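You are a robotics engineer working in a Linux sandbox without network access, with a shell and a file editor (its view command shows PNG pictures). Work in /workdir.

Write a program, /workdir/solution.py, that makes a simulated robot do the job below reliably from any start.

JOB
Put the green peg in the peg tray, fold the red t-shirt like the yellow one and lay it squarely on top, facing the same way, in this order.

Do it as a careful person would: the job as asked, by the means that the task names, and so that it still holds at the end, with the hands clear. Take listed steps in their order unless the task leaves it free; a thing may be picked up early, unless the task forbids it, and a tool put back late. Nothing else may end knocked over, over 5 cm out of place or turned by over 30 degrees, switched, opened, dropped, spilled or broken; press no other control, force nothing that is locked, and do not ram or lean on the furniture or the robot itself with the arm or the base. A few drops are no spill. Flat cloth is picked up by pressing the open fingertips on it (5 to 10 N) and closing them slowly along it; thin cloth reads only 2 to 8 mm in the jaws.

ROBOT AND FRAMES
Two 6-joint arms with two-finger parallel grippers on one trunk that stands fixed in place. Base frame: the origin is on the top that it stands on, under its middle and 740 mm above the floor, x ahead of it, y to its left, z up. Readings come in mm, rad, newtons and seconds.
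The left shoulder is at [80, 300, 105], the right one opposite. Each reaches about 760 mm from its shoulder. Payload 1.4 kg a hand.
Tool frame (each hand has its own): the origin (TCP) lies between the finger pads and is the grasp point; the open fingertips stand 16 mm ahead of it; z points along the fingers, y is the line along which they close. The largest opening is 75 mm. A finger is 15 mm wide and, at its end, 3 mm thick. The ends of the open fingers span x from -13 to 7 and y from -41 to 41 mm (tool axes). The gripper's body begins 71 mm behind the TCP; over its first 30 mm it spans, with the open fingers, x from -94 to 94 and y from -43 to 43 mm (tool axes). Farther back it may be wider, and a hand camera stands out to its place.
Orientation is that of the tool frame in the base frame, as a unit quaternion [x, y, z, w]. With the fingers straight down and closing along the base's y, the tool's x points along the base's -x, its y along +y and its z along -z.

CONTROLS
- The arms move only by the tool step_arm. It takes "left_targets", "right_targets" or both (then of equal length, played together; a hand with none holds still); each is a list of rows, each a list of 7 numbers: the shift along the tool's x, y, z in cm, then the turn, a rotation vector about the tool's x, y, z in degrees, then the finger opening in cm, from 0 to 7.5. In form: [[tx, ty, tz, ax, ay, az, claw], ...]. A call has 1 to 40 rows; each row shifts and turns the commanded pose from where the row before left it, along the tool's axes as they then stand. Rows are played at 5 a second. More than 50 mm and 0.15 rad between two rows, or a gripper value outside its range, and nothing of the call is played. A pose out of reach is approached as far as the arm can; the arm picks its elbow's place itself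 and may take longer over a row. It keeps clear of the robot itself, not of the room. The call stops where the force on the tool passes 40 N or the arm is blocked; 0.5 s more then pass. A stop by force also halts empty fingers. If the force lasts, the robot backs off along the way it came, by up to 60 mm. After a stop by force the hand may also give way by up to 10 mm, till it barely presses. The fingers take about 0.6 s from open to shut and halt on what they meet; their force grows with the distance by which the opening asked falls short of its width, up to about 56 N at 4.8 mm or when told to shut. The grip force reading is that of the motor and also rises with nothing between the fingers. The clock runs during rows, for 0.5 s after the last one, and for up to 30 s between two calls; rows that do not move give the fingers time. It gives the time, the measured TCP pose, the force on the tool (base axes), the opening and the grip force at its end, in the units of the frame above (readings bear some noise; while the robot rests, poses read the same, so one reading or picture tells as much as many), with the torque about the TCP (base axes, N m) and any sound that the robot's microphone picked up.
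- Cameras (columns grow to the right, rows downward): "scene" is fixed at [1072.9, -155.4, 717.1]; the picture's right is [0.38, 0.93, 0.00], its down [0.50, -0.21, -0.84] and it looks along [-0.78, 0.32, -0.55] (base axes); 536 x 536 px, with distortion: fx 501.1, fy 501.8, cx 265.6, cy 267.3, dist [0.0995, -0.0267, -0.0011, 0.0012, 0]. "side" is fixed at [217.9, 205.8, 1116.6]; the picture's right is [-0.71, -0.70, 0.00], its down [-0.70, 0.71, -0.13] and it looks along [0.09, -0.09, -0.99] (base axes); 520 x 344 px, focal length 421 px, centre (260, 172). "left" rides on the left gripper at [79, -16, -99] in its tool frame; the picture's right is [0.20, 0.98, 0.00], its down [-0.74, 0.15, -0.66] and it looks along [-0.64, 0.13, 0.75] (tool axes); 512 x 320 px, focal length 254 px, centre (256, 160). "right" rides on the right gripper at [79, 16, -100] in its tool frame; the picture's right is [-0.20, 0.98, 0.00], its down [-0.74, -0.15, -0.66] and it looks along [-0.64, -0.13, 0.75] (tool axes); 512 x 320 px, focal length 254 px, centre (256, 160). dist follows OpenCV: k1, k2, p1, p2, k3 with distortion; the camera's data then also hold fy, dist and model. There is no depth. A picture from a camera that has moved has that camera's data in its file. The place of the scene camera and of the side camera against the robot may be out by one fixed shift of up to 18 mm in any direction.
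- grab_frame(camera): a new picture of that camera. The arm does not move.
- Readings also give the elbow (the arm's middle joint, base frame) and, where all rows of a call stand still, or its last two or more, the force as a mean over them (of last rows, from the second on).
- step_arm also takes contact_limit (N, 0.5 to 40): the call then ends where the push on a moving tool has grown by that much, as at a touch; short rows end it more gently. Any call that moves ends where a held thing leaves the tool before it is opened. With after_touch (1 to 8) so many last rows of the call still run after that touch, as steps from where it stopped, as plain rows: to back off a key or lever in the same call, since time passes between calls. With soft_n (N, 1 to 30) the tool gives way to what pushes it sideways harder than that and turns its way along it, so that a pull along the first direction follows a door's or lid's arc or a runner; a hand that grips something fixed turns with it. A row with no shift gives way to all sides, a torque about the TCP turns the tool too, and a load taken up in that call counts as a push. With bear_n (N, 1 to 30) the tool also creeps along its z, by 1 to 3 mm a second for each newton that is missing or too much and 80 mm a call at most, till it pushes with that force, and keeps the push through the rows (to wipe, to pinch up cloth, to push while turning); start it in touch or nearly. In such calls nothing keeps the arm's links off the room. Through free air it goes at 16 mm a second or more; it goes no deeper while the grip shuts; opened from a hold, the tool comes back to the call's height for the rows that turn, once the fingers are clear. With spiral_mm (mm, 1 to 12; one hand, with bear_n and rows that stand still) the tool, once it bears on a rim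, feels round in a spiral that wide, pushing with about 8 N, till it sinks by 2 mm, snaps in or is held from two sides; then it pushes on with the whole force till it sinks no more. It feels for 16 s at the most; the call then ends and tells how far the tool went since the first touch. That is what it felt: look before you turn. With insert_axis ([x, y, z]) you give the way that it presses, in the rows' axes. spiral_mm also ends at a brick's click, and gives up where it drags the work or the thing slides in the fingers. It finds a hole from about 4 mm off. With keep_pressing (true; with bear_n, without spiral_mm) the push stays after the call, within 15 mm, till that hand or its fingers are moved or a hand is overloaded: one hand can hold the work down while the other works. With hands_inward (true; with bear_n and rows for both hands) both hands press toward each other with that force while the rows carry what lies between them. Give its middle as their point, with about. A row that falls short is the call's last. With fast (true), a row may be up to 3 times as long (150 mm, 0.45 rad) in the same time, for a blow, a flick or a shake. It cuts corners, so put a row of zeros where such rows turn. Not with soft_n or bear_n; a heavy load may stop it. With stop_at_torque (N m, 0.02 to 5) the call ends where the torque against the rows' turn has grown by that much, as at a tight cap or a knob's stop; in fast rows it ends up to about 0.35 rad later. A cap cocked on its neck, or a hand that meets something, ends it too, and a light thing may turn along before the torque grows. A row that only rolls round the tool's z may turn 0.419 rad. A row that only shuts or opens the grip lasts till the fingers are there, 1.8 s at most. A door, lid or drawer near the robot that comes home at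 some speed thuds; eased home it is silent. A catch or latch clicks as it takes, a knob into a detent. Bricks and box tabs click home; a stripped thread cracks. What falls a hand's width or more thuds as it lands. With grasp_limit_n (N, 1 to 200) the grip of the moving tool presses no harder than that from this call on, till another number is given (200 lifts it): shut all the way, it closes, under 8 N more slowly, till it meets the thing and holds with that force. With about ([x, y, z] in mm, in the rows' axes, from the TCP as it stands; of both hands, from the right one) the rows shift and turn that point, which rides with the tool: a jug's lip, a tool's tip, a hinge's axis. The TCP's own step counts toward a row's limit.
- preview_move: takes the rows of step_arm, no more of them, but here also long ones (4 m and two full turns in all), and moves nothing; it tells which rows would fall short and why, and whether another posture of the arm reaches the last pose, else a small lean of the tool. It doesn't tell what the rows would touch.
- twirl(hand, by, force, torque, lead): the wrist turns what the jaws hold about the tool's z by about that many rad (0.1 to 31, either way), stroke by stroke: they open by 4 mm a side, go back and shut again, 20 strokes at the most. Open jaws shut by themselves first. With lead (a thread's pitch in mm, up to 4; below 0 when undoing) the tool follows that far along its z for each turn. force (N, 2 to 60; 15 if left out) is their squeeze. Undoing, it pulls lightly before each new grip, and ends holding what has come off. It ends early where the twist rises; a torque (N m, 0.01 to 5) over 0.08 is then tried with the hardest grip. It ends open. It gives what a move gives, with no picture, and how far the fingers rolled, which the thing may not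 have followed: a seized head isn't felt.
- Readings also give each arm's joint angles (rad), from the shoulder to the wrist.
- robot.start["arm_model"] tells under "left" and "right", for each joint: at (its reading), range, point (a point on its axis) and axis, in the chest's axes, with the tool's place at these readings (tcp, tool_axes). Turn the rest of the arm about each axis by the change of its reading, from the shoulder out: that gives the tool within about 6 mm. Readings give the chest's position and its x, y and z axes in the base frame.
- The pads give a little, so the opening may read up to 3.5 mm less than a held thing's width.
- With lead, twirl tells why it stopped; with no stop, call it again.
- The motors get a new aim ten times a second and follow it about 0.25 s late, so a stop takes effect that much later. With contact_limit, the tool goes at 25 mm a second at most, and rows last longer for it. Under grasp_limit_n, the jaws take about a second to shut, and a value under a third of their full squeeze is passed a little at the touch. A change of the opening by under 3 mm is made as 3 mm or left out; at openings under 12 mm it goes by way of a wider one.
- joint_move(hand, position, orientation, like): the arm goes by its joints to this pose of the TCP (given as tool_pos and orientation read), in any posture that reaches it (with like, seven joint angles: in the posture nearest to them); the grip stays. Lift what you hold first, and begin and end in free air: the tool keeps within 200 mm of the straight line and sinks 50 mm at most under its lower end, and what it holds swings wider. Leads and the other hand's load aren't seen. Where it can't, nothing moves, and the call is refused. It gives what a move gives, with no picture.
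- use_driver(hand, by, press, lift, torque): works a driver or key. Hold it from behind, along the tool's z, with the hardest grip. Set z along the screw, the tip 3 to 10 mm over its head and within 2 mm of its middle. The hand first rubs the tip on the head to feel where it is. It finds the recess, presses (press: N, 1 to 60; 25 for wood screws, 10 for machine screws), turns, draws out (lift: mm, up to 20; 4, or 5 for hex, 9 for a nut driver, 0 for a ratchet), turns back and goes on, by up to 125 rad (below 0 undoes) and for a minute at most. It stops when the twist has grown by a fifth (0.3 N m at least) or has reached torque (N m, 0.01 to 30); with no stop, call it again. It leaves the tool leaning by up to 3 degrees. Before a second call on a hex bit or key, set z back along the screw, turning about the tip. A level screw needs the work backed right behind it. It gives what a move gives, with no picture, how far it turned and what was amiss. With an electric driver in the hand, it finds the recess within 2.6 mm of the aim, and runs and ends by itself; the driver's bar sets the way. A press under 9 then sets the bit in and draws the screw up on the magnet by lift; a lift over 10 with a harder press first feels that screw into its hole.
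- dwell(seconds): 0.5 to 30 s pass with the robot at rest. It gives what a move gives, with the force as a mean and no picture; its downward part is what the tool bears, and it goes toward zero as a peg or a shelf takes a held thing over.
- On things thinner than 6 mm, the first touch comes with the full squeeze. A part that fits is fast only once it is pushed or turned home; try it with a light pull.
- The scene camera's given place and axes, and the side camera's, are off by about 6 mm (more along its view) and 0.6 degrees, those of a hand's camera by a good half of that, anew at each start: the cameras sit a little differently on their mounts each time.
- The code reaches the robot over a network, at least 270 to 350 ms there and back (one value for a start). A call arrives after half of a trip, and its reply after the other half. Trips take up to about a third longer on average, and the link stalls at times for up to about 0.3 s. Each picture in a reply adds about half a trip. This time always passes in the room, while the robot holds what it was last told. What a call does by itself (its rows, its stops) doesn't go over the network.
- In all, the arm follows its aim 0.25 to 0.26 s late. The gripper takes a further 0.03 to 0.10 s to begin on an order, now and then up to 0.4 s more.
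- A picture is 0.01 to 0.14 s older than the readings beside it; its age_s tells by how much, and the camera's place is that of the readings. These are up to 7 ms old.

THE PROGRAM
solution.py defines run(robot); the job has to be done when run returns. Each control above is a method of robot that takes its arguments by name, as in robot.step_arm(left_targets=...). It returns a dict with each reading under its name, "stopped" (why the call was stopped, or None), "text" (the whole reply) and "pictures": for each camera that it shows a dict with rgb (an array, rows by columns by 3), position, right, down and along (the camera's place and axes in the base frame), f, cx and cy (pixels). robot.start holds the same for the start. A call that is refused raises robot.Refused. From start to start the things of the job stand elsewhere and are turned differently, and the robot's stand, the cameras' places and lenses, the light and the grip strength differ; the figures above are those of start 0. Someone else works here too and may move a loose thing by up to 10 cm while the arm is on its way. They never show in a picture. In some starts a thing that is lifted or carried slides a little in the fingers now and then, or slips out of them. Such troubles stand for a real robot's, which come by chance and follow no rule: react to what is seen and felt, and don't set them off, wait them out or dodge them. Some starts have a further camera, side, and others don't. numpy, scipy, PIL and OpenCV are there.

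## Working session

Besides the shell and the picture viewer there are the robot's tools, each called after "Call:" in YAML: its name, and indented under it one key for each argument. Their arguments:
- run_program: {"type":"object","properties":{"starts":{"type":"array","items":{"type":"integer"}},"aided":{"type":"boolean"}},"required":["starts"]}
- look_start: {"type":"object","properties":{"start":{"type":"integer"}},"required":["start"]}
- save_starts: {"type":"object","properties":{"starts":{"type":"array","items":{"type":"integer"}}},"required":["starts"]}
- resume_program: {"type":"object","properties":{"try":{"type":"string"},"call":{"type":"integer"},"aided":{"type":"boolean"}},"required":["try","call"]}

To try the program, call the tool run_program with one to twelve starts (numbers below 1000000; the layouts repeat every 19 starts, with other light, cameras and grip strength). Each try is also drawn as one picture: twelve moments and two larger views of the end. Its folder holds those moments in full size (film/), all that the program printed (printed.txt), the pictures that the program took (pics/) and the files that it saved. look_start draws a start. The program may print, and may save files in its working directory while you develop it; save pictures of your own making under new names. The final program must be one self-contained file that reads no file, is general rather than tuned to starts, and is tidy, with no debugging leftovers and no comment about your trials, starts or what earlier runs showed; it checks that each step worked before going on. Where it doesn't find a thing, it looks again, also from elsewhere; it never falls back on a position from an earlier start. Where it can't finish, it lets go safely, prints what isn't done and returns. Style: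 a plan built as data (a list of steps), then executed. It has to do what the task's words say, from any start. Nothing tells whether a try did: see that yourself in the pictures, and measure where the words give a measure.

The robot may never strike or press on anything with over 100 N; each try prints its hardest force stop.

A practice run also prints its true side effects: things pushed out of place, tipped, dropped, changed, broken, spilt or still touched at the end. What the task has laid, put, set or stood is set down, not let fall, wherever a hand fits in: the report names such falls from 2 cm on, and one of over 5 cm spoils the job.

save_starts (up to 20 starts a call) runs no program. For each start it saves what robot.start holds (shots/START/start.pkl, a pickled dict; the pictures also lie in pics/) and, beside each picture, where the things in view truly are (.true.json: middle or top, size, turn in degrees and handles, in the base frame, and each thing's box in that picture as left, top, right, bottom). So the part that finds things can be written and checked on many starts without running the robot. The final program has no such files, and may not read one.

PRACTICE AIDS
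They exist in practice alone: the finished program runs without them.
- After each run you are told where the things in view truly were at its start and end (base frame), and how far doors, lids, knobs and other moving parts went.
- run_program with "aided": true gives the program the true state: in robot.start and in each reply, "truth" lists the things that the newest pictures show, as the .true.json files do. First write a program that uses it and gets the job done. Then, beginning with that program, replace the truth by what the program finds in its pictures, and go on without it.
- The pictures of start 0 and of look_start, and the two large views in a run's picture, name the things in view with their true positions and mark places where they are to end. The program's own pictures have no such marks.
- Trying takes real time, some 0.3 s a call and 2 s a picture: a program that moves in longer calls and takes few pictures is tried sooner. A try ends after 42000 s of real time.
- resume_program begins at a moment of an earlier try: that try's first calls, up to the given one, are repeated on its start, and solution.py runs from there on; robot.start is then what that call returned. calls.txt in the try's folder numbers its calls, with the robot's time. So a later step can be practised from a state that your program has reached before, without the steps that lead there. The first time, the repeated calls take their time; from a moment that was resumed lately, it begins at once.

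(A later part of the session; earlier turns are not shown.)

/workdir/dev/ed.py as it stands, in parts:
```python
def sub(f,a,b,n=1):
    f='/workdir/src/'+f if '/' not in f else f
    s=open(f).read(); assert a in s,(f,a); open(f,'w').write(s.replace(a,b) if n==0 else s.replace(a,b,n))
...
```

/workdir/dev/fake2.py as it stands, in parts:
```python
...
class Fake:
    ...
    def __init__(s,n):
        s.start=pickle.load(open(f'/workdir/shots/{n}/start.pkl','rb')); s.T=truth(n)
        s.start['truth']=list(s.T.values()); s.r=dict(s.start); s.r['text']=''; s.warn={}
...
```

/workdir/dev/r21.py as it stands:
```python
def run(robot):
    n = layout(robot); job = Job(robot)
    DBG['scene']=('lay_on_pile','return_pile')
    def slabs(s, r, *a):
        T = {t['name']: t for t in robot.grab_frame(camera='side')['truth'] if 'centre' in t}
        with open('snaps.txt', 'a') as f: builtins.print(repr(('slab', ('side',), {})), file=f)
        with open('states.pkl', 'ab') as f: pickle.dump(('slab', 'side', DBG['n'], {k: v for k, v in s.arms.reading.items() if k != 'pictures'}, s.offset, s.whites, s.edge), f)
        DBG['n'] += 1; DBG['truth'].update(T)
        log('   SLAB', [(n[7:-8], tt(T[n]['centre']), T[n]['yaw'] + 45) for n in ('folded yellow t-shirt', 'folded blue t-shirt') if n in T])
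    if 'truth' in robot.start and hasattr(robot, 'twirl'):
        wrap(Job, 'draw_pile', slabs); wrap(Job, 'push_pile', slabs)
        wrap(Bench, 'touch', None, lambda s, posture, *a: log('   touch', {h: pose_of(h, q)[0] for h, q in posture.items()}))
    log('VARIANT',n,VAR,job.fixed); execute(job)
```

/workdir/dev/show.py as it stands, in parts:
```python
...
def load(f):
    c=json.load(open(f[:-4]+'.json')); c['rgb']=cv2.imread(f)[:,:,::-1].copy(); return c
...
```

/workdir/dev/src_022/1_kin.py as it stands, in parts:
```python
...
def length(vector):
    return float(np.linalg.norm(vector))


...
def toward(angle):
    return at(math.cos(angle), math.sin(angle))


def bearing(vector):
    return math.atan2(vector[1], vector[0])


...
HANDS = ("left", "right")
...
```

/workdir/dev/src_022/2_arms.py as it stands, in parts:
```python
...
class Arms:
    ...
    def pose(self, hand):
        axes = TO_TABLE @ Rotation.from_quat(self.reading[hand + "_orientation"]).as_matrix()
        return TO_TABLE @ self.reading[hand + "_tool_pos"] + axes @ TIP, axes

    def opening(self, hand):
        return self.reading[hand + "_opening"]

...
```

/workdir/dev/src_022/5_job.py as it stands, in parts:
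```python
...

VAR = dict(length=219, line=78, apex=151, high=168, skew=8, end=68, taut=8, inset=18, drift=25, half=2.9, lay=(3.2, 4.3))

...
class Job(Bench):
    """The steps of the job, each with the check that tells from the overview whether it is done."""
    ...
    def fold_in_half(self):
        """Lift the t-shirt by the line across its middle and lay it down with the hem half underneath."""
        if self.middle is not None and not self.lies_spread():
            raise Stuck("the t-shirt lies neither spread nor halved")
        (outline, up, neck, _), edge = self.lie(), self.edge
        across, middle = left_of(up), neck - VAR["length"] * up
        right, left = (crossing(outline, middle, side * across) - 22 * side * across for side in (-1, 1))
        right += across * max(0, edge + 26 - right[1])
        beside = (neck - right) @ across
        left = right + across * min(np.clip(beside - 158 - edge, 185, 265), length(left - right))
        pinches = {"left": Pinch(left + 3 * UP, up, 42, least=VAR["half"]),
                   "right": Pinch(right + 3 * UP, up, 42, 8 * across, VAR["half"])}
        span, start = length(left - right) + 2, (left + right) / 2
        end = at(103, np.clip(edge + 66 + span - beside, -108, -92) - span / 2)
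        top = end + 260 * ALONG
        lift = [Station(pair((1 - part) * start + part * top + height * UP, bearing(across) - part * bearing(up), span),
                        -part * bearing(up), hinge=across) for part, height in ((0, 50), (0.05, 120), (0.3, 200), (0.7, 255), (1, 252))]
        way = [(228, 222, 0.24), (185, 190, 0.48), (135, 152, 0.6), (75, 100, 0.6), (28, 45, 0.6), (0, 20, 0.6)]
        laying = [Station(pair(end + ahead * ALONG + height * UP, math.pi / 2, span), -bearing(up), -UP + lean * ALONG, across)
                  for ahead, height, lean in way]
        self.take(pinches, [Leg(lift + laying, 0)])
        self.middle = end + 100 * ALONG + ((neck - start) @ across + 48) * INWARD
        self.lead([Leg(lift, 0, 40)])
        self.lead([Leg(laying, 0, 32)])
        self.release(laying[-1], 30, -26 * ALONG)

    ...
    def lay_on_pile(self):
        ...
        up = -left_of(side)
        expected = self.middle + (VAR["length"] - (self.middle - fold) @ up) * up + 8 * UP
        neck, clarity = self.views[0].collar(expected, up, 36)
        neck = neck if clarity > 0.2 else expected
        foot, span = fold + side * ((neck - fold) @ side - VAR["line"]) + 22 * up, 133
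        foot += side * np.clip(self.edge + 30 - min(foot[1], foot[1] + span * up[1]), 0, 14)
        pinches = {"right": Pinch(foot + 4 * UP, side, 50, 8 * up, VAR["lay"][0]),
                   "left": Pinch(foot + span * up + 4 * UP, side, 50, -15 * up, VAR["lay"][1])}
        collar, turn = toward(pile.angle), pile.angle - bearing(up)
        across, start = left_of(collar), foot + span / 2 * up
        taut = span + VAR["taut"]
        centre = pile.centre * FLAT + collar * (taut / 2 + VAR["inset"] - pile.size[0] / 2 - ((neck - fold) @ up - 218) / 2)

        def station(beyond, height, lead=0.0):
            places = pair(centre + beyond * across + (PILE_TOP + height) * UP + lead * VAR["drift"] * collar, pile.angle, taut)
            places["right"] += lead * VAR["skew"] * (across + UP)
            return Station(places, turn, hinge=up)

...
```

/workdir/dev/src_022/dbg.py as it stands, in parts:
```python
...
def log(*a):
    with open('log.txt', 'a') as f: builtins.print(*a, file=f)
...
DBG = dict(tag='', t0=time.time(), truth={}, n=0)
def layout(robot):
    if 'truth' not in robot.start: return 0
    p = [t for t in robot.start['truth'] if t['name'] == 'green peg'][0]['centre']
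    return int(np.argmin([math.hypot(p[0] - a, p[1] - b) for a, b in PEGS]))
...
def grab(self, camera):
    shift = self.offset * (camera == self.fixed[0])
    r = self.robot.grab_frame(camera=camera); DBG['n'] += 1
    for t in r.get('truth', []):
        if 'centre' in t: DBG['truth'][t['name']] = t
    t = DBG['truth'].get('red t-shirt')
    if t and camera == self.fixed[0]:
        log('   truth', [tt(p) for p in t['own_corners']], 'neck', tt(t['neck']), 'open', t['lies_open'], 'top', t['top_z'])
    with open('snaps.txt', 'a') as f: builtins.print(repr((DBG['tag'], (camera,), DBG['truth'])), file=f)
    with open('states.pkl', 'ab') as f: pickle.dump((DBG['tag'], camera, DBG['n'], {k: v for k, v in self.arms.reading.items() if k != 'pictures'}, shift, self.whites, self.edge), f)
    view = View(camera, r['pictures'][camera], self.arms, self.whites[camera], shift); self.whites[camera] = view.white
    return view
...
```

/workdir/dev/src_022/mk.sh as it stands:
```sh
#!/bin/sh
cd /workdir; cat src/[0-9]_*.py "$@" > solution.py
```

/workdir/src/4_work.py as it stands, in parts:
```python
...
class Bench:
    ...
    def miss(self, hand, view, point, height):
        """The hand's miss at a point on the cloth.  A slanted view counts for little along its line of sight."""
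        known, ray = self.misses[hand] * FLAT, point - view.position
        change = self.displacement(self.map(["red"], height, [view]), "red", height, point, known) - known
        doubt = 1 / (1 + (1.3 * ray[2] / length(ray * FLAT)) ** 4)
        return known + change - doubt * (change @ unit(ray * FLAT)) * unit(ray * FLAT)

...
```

View /workdir/dev/o.png

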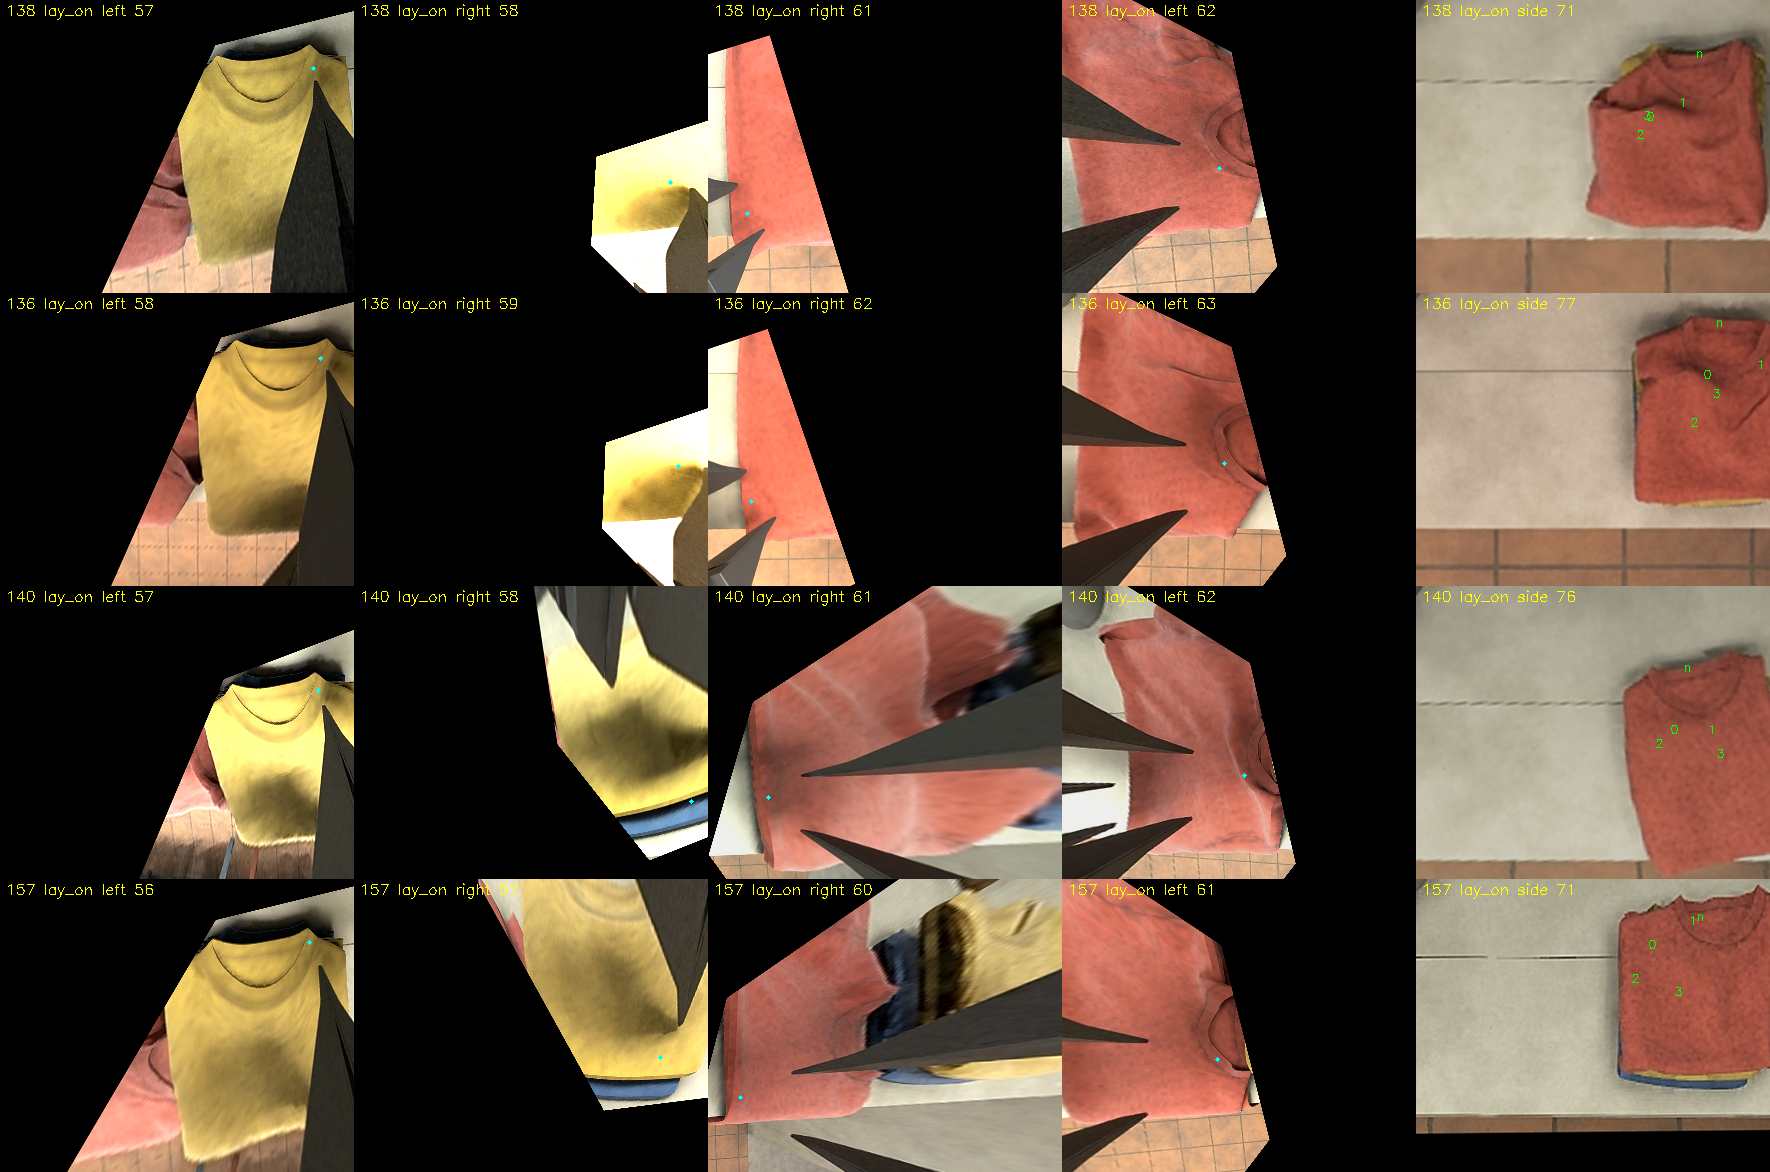

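Call:
save_starts:
  starts: [138,136,100,119,125,103,127,176,195,214,233,174]

```text
shots/138: start.pkl, pics/000_scene.true.json, pics/000_right.true.json, pics/000_left.true.json, pics/000_side.true.json
shots/136: start.pkl, pics/000_scene.true.json, pics/000_right.true.json, pics/000_left.true.json, pics/000_side.true.json
shots/100: start.pkl, pics/000_scene.true.json, pics/000_right.true.json, pics/000_left.true.json, pics/000_side.true.json
shots/119: start.pkl, pics/000_scene.true.json, pics/000_right.true.json, pics/000_left.true.json, pics/000_side.true.json
shots/125: start.pkl, pics/000_scene.true.json, pics/000_right.true.json, pics/000_left.true.json, pics/000_side.true.json
shots/103: start.pkl, pics/000_scene.true.json, pics/000_right.true.json, pics/000_left.true.json, pics/000_side.true.json
shots/127: start.pkl, pics/000_scene.true.json, pics/000_right.true.json, pics/000_left.true.json, pics/000_side.true.json
shots/176: start.pkl, pics/000_scene.true.json, pics/000_right.true.json, pics/000_left.true.json, pics/000_side.true.json
shots/195: start.pkl, pics/000_scene.true.json, pics/000_right.true.json, pics/000_left.true.json, pics/000_side.true.json
shots/214: start.pkl, pics/000_scene.true.json, pics/000_right.true.json, pics/000_left.true.json, pics/000_side.true.json
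shots/233: start.pkl, pics/000_scene.true.json, pics/000_right.true.json, pics/000_left.true.json, pics/000_side.true.json
shots/174: start.pkl, pics/000_scene.true.json, pics/000_right.true.json, pics/000_left.true.json, pics/000_side.true.json
```

```bash
cd /workdir; cat > /tmp/e2.py <<'EOF'
import sys; sys.path.insert(0,'/workdir/dev')
from ed import *
sub('5_job.py','span, start = length(left - right) + 2,','span, start = length(left - right) + VAR["stretch"],')
sub('5_job.py','lay=(3.2, 4.3))','lay=(3.2, 4.3), stretch=14)')
sub('5_job.py','line=78','line=81')
sub('5_job.py','''        collar, turn = toward(pile.angle), pile.angle - bearing(up)''','''        heading = pile.angle - 0.04
        collar, turn = toward(heading), heading - bearing(up)''')
sub('5_job.py','* collar, pile.angle, taut)','* collar, heading, taut)')
sub('5_job.py','''span - beside, -108, -92) - span / 2)''','''span - beside, -108, -92) - span / 2)''')
import pickle
V={138:22,136:22,100:22,119:12,125:12,103:12,127:22,176:2,195:12,214:22,233:2,174:12}
K={round(pickle.load(open(f'/workdir/shots/{n}/start.pkl','rb'))['pictures']['scene']['position'][0],1):v for n,v in V.items()}
K={float(k):v for k,v in K.items()}; assert len(K)==12
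s=open('/workdir/dev/r21.py').read()
s=s.replace("    n = layout(robot); job = Job(robot)\n",f'''    n = layout(robot); job = Job(robot)
    VAR['stretch'] = {K}.get(round(float(robot.start['pictures']['scene']['position'][0]), 1), 14)
    class Proxy:
        Refused = robot.Refused
        def __getattr__(s, k): return getattr(robot, k)
        def step_arm(s, **k):
            r = robot.step_arm(**k); tag = DBG['tag']
            if job.taken is not None and tag in ('fold_in_half', 'lay_on_pile') and hasattr(robot, 'twirl'):
                job.arms.reading = r; DBG['tag'] = 'hang_' + tag[:3]
                for cam in ('scene', 'side'): job.grab(cam)
                DBG['tag'] = tag
                log('   HANG', [(job.arms.pose(h)[0], job.arms.opening(h)) for h in HANDS])
            return r
    job.arms.robot = Proxy()
''')
open('/workdir/dev/r23.py','w').write(s)
EOF
python3 /tmp/e2.py; grep -n "fine, part, height\|part, height in" src/5_job.py | cut -c1-200; src/mk.sh src/dbg.py dev/r23.py; python3 dev/fake2.py 138 136 100 119 | grep "WARN\|SETB\|SHORT\|Not done\|Done\|^start"; grep VARIANT /tmp/fk/log.txt
```

```text
265:                        -part * bearing(up), hinge=across) for part, height in ((0, 50), (0.05, 120), (0.3, 200), (0.7, 255), (1, 252))]
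Done.
start 138 cpu 4.2 clock 197.6
WARN lay_on_pile CLOSE 65 23 row,ballL,ballR [4, 3, 3] of 11 [array([ 368.6, -104.3,  146. ]), array([ 363.8, -245.4,  143.5])]
Done.
start 136 cpu 4.1 clock 201.0
WARN lay_on_pile CLOSE 66 23 row,ballL,ballR [4, 3, 3] of 11 [array([ 369. , -104.1,  146.2]), array([ 363.6, -244.8,  143.7])]
Done.
start 100 cpu 4.0 clock 197.4
WARN lay_on_pile CLOSE 65 23 row,ballL,ballR [4, 3, 3] of 11 [array([ 368.6, -104.3,  146.1]), array([ 363.8, -245.4,  143.5])]
Done.
start 119 cpu 4.0 clock 197.6
WARN lay_on_pile CLOSE 65 23 row,ballL,ballR [4, 3, 3] of 11 [array([ 368.6, -104.3,  146. ]), array([ 363.8, -245.4,  143.5])]
VARIANT 5 {'length': 219, 'line': 81, 'apex': 151, 'high': 168, 'skew': 8, 'end': 68, 'taut': 8, 'inset': 18, 'drift': 25, 'half': 2.9, 'lay': (3.2, 4.3), 'stretch': 12} ['side', 'scene']
```

```bash
cd /workdir; rm -rf dev/src_023; cp -r src dev/src_023
```

```text
(no output)
```

Call:
run_program:
  starts: [138,136,100,119,125,103,127,176,195,214,233,174]
  aided: true

```text
start 138: the program ran to its end; ended at 244 s after 108 calls; force stops 0; side effects: none; picture: runs/024_start138/film.png
truly, at the start (base frame, mm): green peg middle [181.0, -95.0, 8.0], turned 174.0 degrees; peg tray top [321.0, 423.0, 5.0], turned 76.0 degrees; red t-shirt middle [230.0, 71.0, 26.0], its own corners (two of the hem, then the upper outer ends) [[219.0, 87.0, 1.0], [213.0, 20.0, 1.0], [210.0, -22.0, 5.0], [219.0, 169.0, 1.0]], the middle of its top edge [163.0, -23.0, 1.0], 24% lying open; folded yellow t-shirt middle [541.0, 309.0, 31.0], turned 52.0 degrees; folded blue t-shirt middle [536.0, 304.0, 10.0], turned 50.0 degrees; peg tray middle [321.0, 423.0, 15.0], turned 76.0 degrees; blue peg middle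 [301.0, 433.0, 13.0], turned 79.0 degrees
truly, at the end (base frame, mm): green peg middle [331.0, 415.0, 13.0], turned -105.0 degrees; peg tray top [321.0, 423.0, 5.0], turned 76.0 degrees; red t-shirt middle [534.0, 283.0, 47.0], its own corners (two of the hem, then the upper outer ends) [[418.0, 263.0, 2.0], [456.0, 321.0, 43.0], [453.0, 251.0, 42.0], [469.0, 195.0, 7.0]], the middle of its top edge [479.0, 394.0, 53.0], 31% lying open; blue peg middle [301.0, 433.0, 13.0], turned 79.0 degrees; peg tray middle [321.0, 423.0, 15.0], turned 76.0 degrees
Not done: fold its sides and lay it squarely on the pile (the t-shirt lies neither halved on the table nor squarely on the pile).

start 136: the program ran to its end; ended at 243 s after 110 calls; force stops 0; side effects: none; picture: runs/024_start136/film.png
truly, at the start (base frame, mm): green peg middle [315.0, -24.0, 8.0], turned 12.0 degrees; peg tray top [390.0, 568.0, 5.0], turned 9.0 degrees; red t-shirt middle [294.0, 173.0, 26.0], its own corners (two of the hem, then the upper outer ends) [[281.0, 187.0, 1.0], [284.0, 121.0, 1.0], [287.0, 78.0, 5.0], [270.0, 269.0, 1.0]], the middle of its top edge [241.0, 71.0, 1.0], 24% lying open; peg tray middle [390.0, 568.0, 15.0], turned 9.0 degrees; folded yellow t-shirt middle [660.0, 421.0, 31.0], turned 41.0 degrees; folded blue t-shirt middle [661.0, 420.0, 10.0], turned 39.0 degrees; blue peg middle [391.0, 590.0, 13.0], turned 12.0 degrees
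truly, at the end (base frame, mm): green peg middle [391.0, 551.0, 13.0], turned 6.0 degrees; peg tray top [390.0, 568.0, 5.0], turned 9.0 degrees; red t-shirt middle [658.0, 427.0, 53.0], its own corners (two of the hem, then the upper outer ends) [[571.0, 434.0, 43.0], [579.0, 486.0, 43.0], [611.0, 395.0, 51.0], [635.0, 449.0, 47.0]], the middle of its top edge [568.0, 504.0, 47.0], 30% lying open; blue peg middle [391.0, 590.0, 13.0], turned 12.0 degrees; peg tray middle [390.0, 568.0, 15.0], turned 9.0 degrees
Done.

start 100: the program ran to its end; ended at 237 s after 109 calls; force stops 0; side effects: none; picture: runs/024_start100/film.png
truly, at the start (base frame, mm): green peg middle [181.0, -95.0, 8.0], turned 174.0 degrees; peg tray top [321.0, 423.0, 5.0], turned 76.0 degrees; red t-shirt middle [230.0, 71.0, 26.0], its own corners (two of the hem, then the upper outer ends) [[219.0, 87.0, 1.0], [213.0, 20.0, 1.0], [210.0, -22.0, 5.0], [219.0, 169.0, 1.0]], the middle of its top edge [163.0, -23.0, 1.0], 24% lying open; folded yellow t-shirt middle [541.0, 309.0, 31.0], turned 52.0 degrees; folded blue t-shirt middle [536.0, 304.0, 10.0], turned 50.0 degrees; peg tray middle [321.0, 423.0, 15.0], turned 76.0 degrees; blue peg middle [301.0, 433.0, 13.0], turned 79.0 degrees
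truly, at the end (base frame, mm): green peg middle [333.0, 423.0, 13.0], turned -106.0 degrees; peg tray top [321.0, 423.0, 5.0], turned 76.0 degrees; red t-shirt middle [556.0, 274.0, 55.0], its own corners (two of the hem, then the upper outer ends) [[506.0, 304.0, 44.0], [511.0, 324.0, 47.0], [489.0, 258.0, 64.0], [520.0, 271.0, 42.0]], the middle of its top edge [496.0, 383.0, 43.0], 29% lying open; blue peg middle [301.0, 433.0, 13.0], turned 79.0 degrees; peg tray middle [321.0, 423.0, 15.0], turned 76.0 degrees
Not done: fold its sides and lay it squarely on the pile (the t-shirt lies neither halved on the table nor squarely on the pile).

start 119: the program ran to its end; ended at 247 s after 110 calls; force stops 0; side effects: none; picture: runs/024_start119/film.png
truly, at the start (base frame, mm): green peg middle [181.0, -95.0, 8.0], turned 174.0 degrees; peg tray top [321.0, 423.0, 5.0], turned 76.0 degrees; red t-shirt middle [230.0, 71.0, 26.0], its own corners (two of the hem, then the upper outer ends) [[219.0, 87.0, 1.0], [213.0, 20.0, 1.0], [210.0, -22.0, 5.0], [219.0, 169.0, 1.0]], the middle of its top edge [163.0, -23.0, 1.0], 24% lying open; folded yellow t-shirt middle [541.0, 309.0, 31.0], turned 52.0 degrees; folded blue t-shirt middle [536.0, 304.0, 10.0], turned 50.0 degrees; peg tray middle [321.0, 423.0, 15.0], turned 76.0 degrees; blue peg middle [301.0, 433.0, 13.0], turned 79.0 degrees
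truly, at the end (base frame, mm): green peg middle [333.0, 415.0, 13.0], turned -105.0 degrees; peg tray top [321.0, 423.0, 5.0], turned 76.0 degrees; red t-shirt middle [543.0, 287.0, 55.0], its own corners (two of the hem, then the upper outer ends) [[464.0, 321.0, 43.0], [487.0, 336.0, 43.0], [494.0, 258.0, 64.0], [511.0, 294.0, 43.0]], the middle of its top edge [489.0, 390.0, 43.0], 29% lying open; blue peg middle [301.0, 433.0, 13.0], turned 79.0 degrees; peg tray middle [321.0, 423.0, 15.0], turned 76.0 degrees
Done.

start 125: the program ran to its end; ended at 244 s after 113 calls; force stops 0; side effects: wj pile was pushed out of place; picture: runs/024_start125/film.png
truly, at the start (base frame, mm): green peg middle [171.0, 18.0, 8.0], turned -142.0 degrees; peg tray top [388.0, 495.0, 5.0], turned 28.0 degrees; red t-shirt middle [348.0, 209.0, 26.0], its own corners (two of the hem, then the upper outer ends) [[343.0, 227.0, 1.0], [314.0, 167.0, 1.0], [296.0, 129.0, 5.0], [373.0, 304.0, 1.0]], the middle of its top edge [252.0, 145.0, 1.0], 24% lying open; peg tray middle [388.0, 495.0, 15.0], turned 28.0 degrees; blue peg middle [382.0, 516.0, 13.0], turned 31.0 degrees; folded yellow t-shirt middle [666.0, 438.0, 31.0], turned 51.0 degrees; folded blue t-shirt middle [661.0, 433.0, 10.0], turned 49.0 degrees
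truly, at the end (base frame, mm): green peg middle [398.0, 482.0, 13.0], turned 29.0 degrees; peg tray top [388.0, 495.0, 5.0], turned 28.0 degrees; red t-shirt middle [652.0, 430.0, 33.0], its own corners (two of the hem, then the upper outer ends) [[567.0, 440.0, 22.0], [583.0, 497.0, 22.0], [590.0, 409.0, 37.0], [641.0, 436.0, 22.0]], the middle of its top edge [566.0, 508.0, 22.0], 30% lying open; blue peg middle [382.0, 516.0, 13.0], turned 31.0 degrees; peg tray middle [388.0, 495.0, 15.0], turned 28.0 degrees
Done.

start 103: the program ran to its end; ended at 313 s after 150 calls; force stops 0; side effects: none; picture: runs/024_start103/film.png
truly, at the start (base frame, mm): green peg middle [117.0, 15.0, 8.0], turned 165.0 degrees; peg tray top [410.0, 508.0, 5.0], turned 29.0 degrees; red t-shirt middle [405.0, 144.0, 26.0], its own corners (two of the hem, then the upper outer ends) [[401.0, 162.0, 1.0], [372.0, 102.0, 1.0], [355.0, 63.0, 5.0], [429.0, 240.0, 1.0]], the middle of its top edge [310.0, 79.0, 1.0], 24% lying open; peg tray middle [410.0, 508.0, 15.0], turned 29.0 degrees; blue peg middle [404.0, 530.0, 13.0], turned 32.0 degrees; folded yellow t-shirt middle [672.0, 448.0, 31.0], turned 46.0 degrees; folded blue t-shirt middle [671.0, 445.0, 10.0], turned 43.0 degrees
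truly, at the end (base frame, mm): green peg middle [432.0, 481.0, 13.0], turned -149.0 degrees; peg tray top [417.0, 496.0, 5.0], turned 28.0 degrees; red t-shirt middle [652.0, 451.0, 52.0], its own corners (two of the hem, then the upper outer ends) [[591.0, 479.0, 45.0], [587.0, 540.0, 43.0], [622.0, 433.0, 51.0], [628.0, 496.0, 43.0]], the middle of its top edge [556.0, 514.0, 43.0], 29% lying open; blue peg middle [411.0, 518.0, 13.0], turned 31.0 degrees; peg tray middle [417.0, 496.0, 15.0], turned 28.0 degrees
Done.

start 127: the program ran to its end; ended at 242 s after 106 calls; force stops 0; side effects: none; picture: runs/024_start127/film.png
truly, at the start (base frame, mm): green peg middle [273.0, -64.0, 8.0], turned 25.0 degrees; peg tray top [355.0, 448.0, 5.0], turned 84.0 degrees; red t-shirt middle [330.0, 196.0, 26.0], its own corners (two of the hem, then the upper outer ends) [[318.0, 211.0, 1.0], [320.0, 144.0, 1.0], [323.0, 102.0, 5.0], [306.0, 292.0, 1.0]], the middle of its top edge [276.0, 95.0, 1.0], 24% lying open; folded yellow t-shirt middle [559.0, 319.0, 31.0], turned 43.0 degrees; peg tray middle [355.0, 448.0, 15.0], turned 84.0 degrees; folded blue t-shirt middle [559.0, 318.0, 10.0], turned 41.0 degrees; blue peg middle [334.0, 455.0, 13.0], turned 87.0 degrees
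truly, at the end (base frame, mm): green peg middle [370.0, 446.0, 13.0], turned 82.0 degrees; peg tray top [355.0, 448.0, 5.0], turned 84.0 degrees; red t-shirt middle [568.0, 316.0, 52.0], its own corners (two of the hem, then the upper outer ends) [[474.0, 347.0, 43.0], [495.0, 404.0, 46.0], [512.0, 306.0, 58.0], [566.0, 320.0, 43.0]], the middle of its top edge [498.0, 400.0, 52.0], 31% lying open; blue peg middle [334.0, 455.0, 13.0], turned 87.0 degrees; peg tray middle [355.0, 448.0, 15.0], turned 84.0 degrees
Done.

start 176: the program ran to its end; ended at 246 s after 109 calls; force stops 0; side effects: none; picture: runs/024_start176/film.png
truly, at the start (base frame, mm): green peg middle [181.0, -95.0, 8.0], turned 174.0 degrees; peg tray top [321.0, 423.0, 5.0], turned 76.0 degrees; red t-shirt middle [230.0, 71.0, 26.0], its own corners (two of the hem, then the upper outer ends) [[219.0, 87.0, 1.0], [213.0, 20.0, 1.0], [210.0, -22.0, 5.0], [219.0, 169.0, 1.0]], the middle of its top edge [163.0, -23.0, 1.0], 24% lying open; folded yellow t-shirt middle [541.0, 309.0, 31.0], turned 52.0 degrees; folded blue t-shirt middle [536.0, 304.0, 10.0], turned 50.0 degrees; peg tray middle [321.0, 423.0, 15.0], turned 76.0 degrees; blue peg middle [301.0, 433.0, 13.0], turned 79.0 degrees
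truly, at the end (base frame, mm): green peg middle [328.0, 416.0, 13.0], turned -106.0 degrees; peg tray top [321.0, 423.0, 5.0], turned 76.0 degrees; red t-shirt middle [546.0, 294.0, 54.0], its own corners (two of the hem, then the upper outer ends) [[472.0, 325.0, 43.0], [490.0, 361.0, 44.0], [484.0, 273.0, 55.0], [542.0, 306.0, 42.0]], the middle of its top edge [485.0, 395.0, 45.0], 29% lying open; blue peg middle [301.0, 433.0, 13.0], turned 79.0 degrees; peg tray middle [321.0, 423.0, 15.0], turned 76.0 degrees
Not done: fold its sides and lay it squarely on the pile (the t-shirt lies neither halved on the table nor squarely on the pile).

start 195: the program ran to its end; ended at 397 s after 199 calls; force stops 0; side effects: wj tee on the floor; wj pile was pushed out of place; picture: runs/024_start195/film.png
truly, at the start (base frame, mm): green peg middle [181.0, -95.0, 8.0], turned 174.0 degrees; peg tray top [321.0, 423.0, 5.0], turned 76.0 degrees; red t-shirt middle [230.0, 71.0, 26.0], its own corners (two of the hem, then the upper outer ends) [[219.0, 87.0, 1.0], [213.0, 20.0, 1.0], [210.0, -22.0, 5.0], [219.0, 169.0, 1.0]], the middle of its top edge [163.0, -23.0, 1.0], 24% lying open; folded yellow t-shirt middle [541.0, 309.0, 31.0], turned 52.0 degrees; folded blue t-shirt middle [536.0, 304.0, 10.0], turned 50.0 degrees; peg tray middle [321.0, 423.0, 15.0], turned 76.0 degrees; blue peg middle [301.0, 433.0, 13.0], turned 79.0 degrees
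truly, at the end (base frame, mm): green peg middle [336.0, 411.0, 13.0], turned -107.0 degrees; peg tray top [321.0, 423.0, 5.0], turned 76.0 degrees; blue peg middle [301.0, 433.0, 13.0], turned 79.0 degrees; peg tray middle [321.0, 423.0, 15.0], turned 76.0 degrees
Not done: fold its sides and lay it squarely on the pile (the red t-shirt is not in view).
Not done: put the pile back in its place (the pile is not in view).

start 214: the program ran to its end; ended at 237 s after 105 calls; force stops 0; side effects: none; picture: runs/024_start214/film.png
truly, at the start (base frame, mm): green peg middle [181.0, -95.0, 8.0], turned 174.0 degrees; peg tray top [321.0, 423.0, 5.0], turned 76.0 degrees; red t-shirt middle [230.0, 71.0, 26.0], its own corners (two of the hem, then the upper outer ends) [[219.0, 87.0, 1.0], [213.0, 20.0, 1.0], [210.0, -22.0, 5.0], [219.0, 169.0, 1.0]], the middle of its top edge [163.0, -23.0, 1.0], 24% lying open; folded yellow t-shirt middle [541.0, 309.0, 31.0], turned 52.0 degrees; folded blue t-shirt middle [536.0, 304.0, 10.0], turned 50.0 degrees; peg tray middle [321.0, 423.0, 15.0], turned 76.0 degrees; blue peg middle [301.0, 433.0, 13.0], turned 79.0 degrees
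truly, at the end (base frame, mm): green peg middle [335.0, 414.0, 13.0], turned -104.0 degrees; peg tray top [321.0, 423.0, 5.0], turned 76.0 degrees; red t-shirt middle [547.0, 297.0, 46.0], its own corners (two of the hem, then the upper outer ends) [[419.0, 282.0, 2.0], [475.0, 357.0, 43.0], [477.0, 283.0, 43.0], [452.0, 250.0, 1.0]], the middle of its top edge [488.0, 402.0, 46.0], 32% lying open; blue peg middle [301.0, 433.0, 13.0], turned 79.0 degrees; peg tray middle [321.0, 423.0, 15.0], turned 76.0 degrees
Not done: fold its sides and lay it squarely on the pile (the t-shirt lies neither halved on the table nor squarely on the pile).

start 233: the program ran to its end; ended at 247 s after 110 calls; force stops 0; side effects: none; picture: runs/024_start233/film.png
truly, at the start (base frame, mm): green peg middle [181.0, -95.0, 8.0], turned 174.0 degrees; peg tray top [321.0, 423.0, 5.0], turned 76.0 degrees; red t-shirt middle [230.0, 71.0, 26.0], its own corners (two of the hem, then the upper outer ends) [[219.0, 87.0, 1.0], [213.0, 20.0, 1.0], [210.0, -22.0, 5.0], [219.0, 169.0, 1.0]], the middle of its top edge [163.0, -23.0, 1.0], 24% lying open; folded yellow t-shirt middle [541.0, 309.0, 31.0], turned 52.0 degrees; folded blue t-shirt middle [536.0, 304.0, 10.0], turned 50.0 degrees; peg tray middle [321.0, 423.0, 15.0], turned 76.0 degrees; blue peg middle [301.0, 433.0, 13.0], turned 79.0 degrees
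truly, at the end (base frame, mm): green peg middle [331.0, 418.0, 13.0], turned -105.0 degrees; peg tray top [321.0, 423.0, 5.0], turned 76.0 degrees; red t-shirt middle [559.0, 283.0, 53.0], its own corners (two of the hem, then the upper outer ends) [[505.0, 331.0, 43.0], [499.0, 380.0, 46.0], [549.0, 230.0, 56.0], [529.0, 303.0, 43.0]], the middle of its top edge [508.0, 388.0, 65.0], 29% lying open; blue peg middle [301.0, 433.0, 13.0], turned 79.0 degrees; peg tray middle [321.0, 423.0, 15.0], turned 76.0 degrees
Done.

start 174: the program ran to its end; ended at 236 s after 110 calls; force stops 0; side effects: none; picture: runs/024_start174/film.png
truly, at the start (base frame, mm): green peg middle [315.0, -24.0, 8.0], turned 12.0 degrees; peg tray top [390.0, 568.0, 5.0], turned 9.0 degrees; red t-shirt middle [294.0, 173.0, 26.0], its own corners (two of the hem, then the upper outer ends) [[281.0, 187.0, 1.0], [284.0, 121.0, 1.0], [287.0, 78.0, 5.0], [270.0, 269.0, 1.0]], the middle of its top edge [241.0, 71.0, 1.0], 24% lying open; peg tray middle [390.0, 568.0, 15.0], turned 9.0 degrees; folded yellow t-shirt middle [660.0, 421.0, 31.0], turned 41.0 degrees; folded blue t-shirt middle [661.0, 420.0, 10.0], turned 39.0 degrees; blue peg middle [391.0, 590.0, 13.0], turned 12.0 degrees
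truly, at the end (base frame, mm): green peg middle [392.0, 548.0, 13.0], turned 9.0 degrees; peg tray top [390.0, 567.0, 5.0], turned 8.0 degrees; red t-shirt middle [649.0, 416.0, 50.0], its own corners (two of the hem, then the upper outer ends) [[577.0, 419.0, 43.0], [560.0, 491.0, 44.0], [592.0, 397.0, 51.0], [648.0, 424.0, 43.0]], the middle of its top edge [555.0, 485.0, 49.0], 31% lying open; blue peg middle [391.0, 589.0, 13.0], turned 11.0 degrees; peg tray middle [390.0, 567.0, 15.0], turned 8.0 degrees
Not done: fold its sides and lay it squarely on the pile (the t-shirt lies neither halved on the table nor squarely on the pile).
```

```bash
cd /workdir; python3 dev/last.py 024 spread,fold_in_half,lay_on_pile res=2.0 cols=6 v1=60 v0=-400; for d in runs/024_*; do echo "$d: $(grep -o "'stretch': [0-9]*" $d/log.txt) $(grep -h SLAB $d/log.txt | cut -c8-80 | paste -s -d' ')"; grep -h "SETBACK" $d/log.txt | cut -c1-150 | uniq -c; done
```

```text
runs/024_start100: 'stretch': 22  [('yellow', [395, -185, 31], 92.0), ('blue', [392, -186, 10], 89.0)]  [('yellow', [595, -176, 31], 91.0), ('blue', [593, -177, 10], 89.0)]
      1    SETBACK act the t-shirt lies neither halved on the table nor squarely on the pile
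runs/024_start103: 'stretch': 12  [('yellow', [424, -172, 31], 93.0), ('blue', [420, -171, 10], 91.0)]  [('yellow', [779, -127, 31], 108.0), ('blue', [774, -127, 10], 106.0)]
      4    SETBACK done the pile is not in view
runs/024_start119: 'stretch': 12  [('yellow', [397, -181, 31], 92.0), ('blue', [395, -182, 10], 89.0)]  [('yellow', [596, -175, 31], 90.0), ('blue', [593, -175, 10], 88.0)]
runs/024_start125: 'stretch': 12  [('yellow', [435, -187, 10], 82.0), ('blue', [762, -163, 10], 93.0)]  [('yellow', [772, -151, 10], 104.0), ('blue', [951, -129, 10], 100.0)]
runs/024_start127: 'stretch': 22  [('yellow', [412, -174, 31], 88.0), ('blue', [412, -175, 10], 86.0)]  [('yellow', [622, -168, 31], 92.0), ('blue', [620, -169, 10], 89.0)]
runs/024_start136: 'stretch': 22  [('yellow', [399, -185, 31], 93.0), ('blue', [395, -186, 10], 90.0)]  [('yellow', [765, -158, 31], 106.0), ('blue', [759, -158, 10], 104.0)]
runs/024_start138: 'stretch': 22  [('yellow', [401, -177, 31], 94.0), ('blue', [396, -177, 10], 91.0)]  [('yellow', [588, -162, 31], 92.0), ('blue', [585, -163, 10], 89.0)]
      1    SETBACK act the t-shirt lies neither halved on the table nor squarely on the pile
runs/024_start174: 'stretch': 12  [('yellow', [410, -181, 31], 91.0), ('blue', [409, -182, 10], 88.0)]  [('yellow', [757, -148, 31], 109.0), ('blue', [748, -150, 10], 105.0)]
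      1    SETBACK act the t-shirt lies neither halved on the table nor squarely on the pile
runs/024_start176: 'stretch': 2  [('yellow', [403, -182, 31], 90.0), ('blue', [401, -185, 10], 87.0)]  [('yellow', [598, -173, 31], 91.0), ('blue', [595, -174, 10], 89.0)]
      1    SETBACK act the t-shirt lies neither halved on the table nor squarely on the pile
runs/024_start195: 'stretch': 12  [('yellow', [412, -189, 31], 93.0), ('blue', [408, -189, 10], 91.0)]
      5    SETBACK done the red t-shirt is not in view
      6    SETBACK done the pile is not in view
runs/024_start214: 'stretch': 22  [('yellow', [397, -176, 31], 96.0), ('blue', [390, -175, 10], 94.0)]  [('yellow', [602, -164, 31], 90.0), ('blue', [600, -166, 10], 87.0)]
      1    SETBACK act the t-shirt lies neither halved on the table nor squarely on the pile
runs/024_start233: 'stretch': 2  [('yellow', [411, -179, 31], 91.0), ('blue', [409, -181, 10], 88.0)]  [('yellow', [593, -172, 31], 90.0), ('blue', [590, -173, 10], 88.0)]
```

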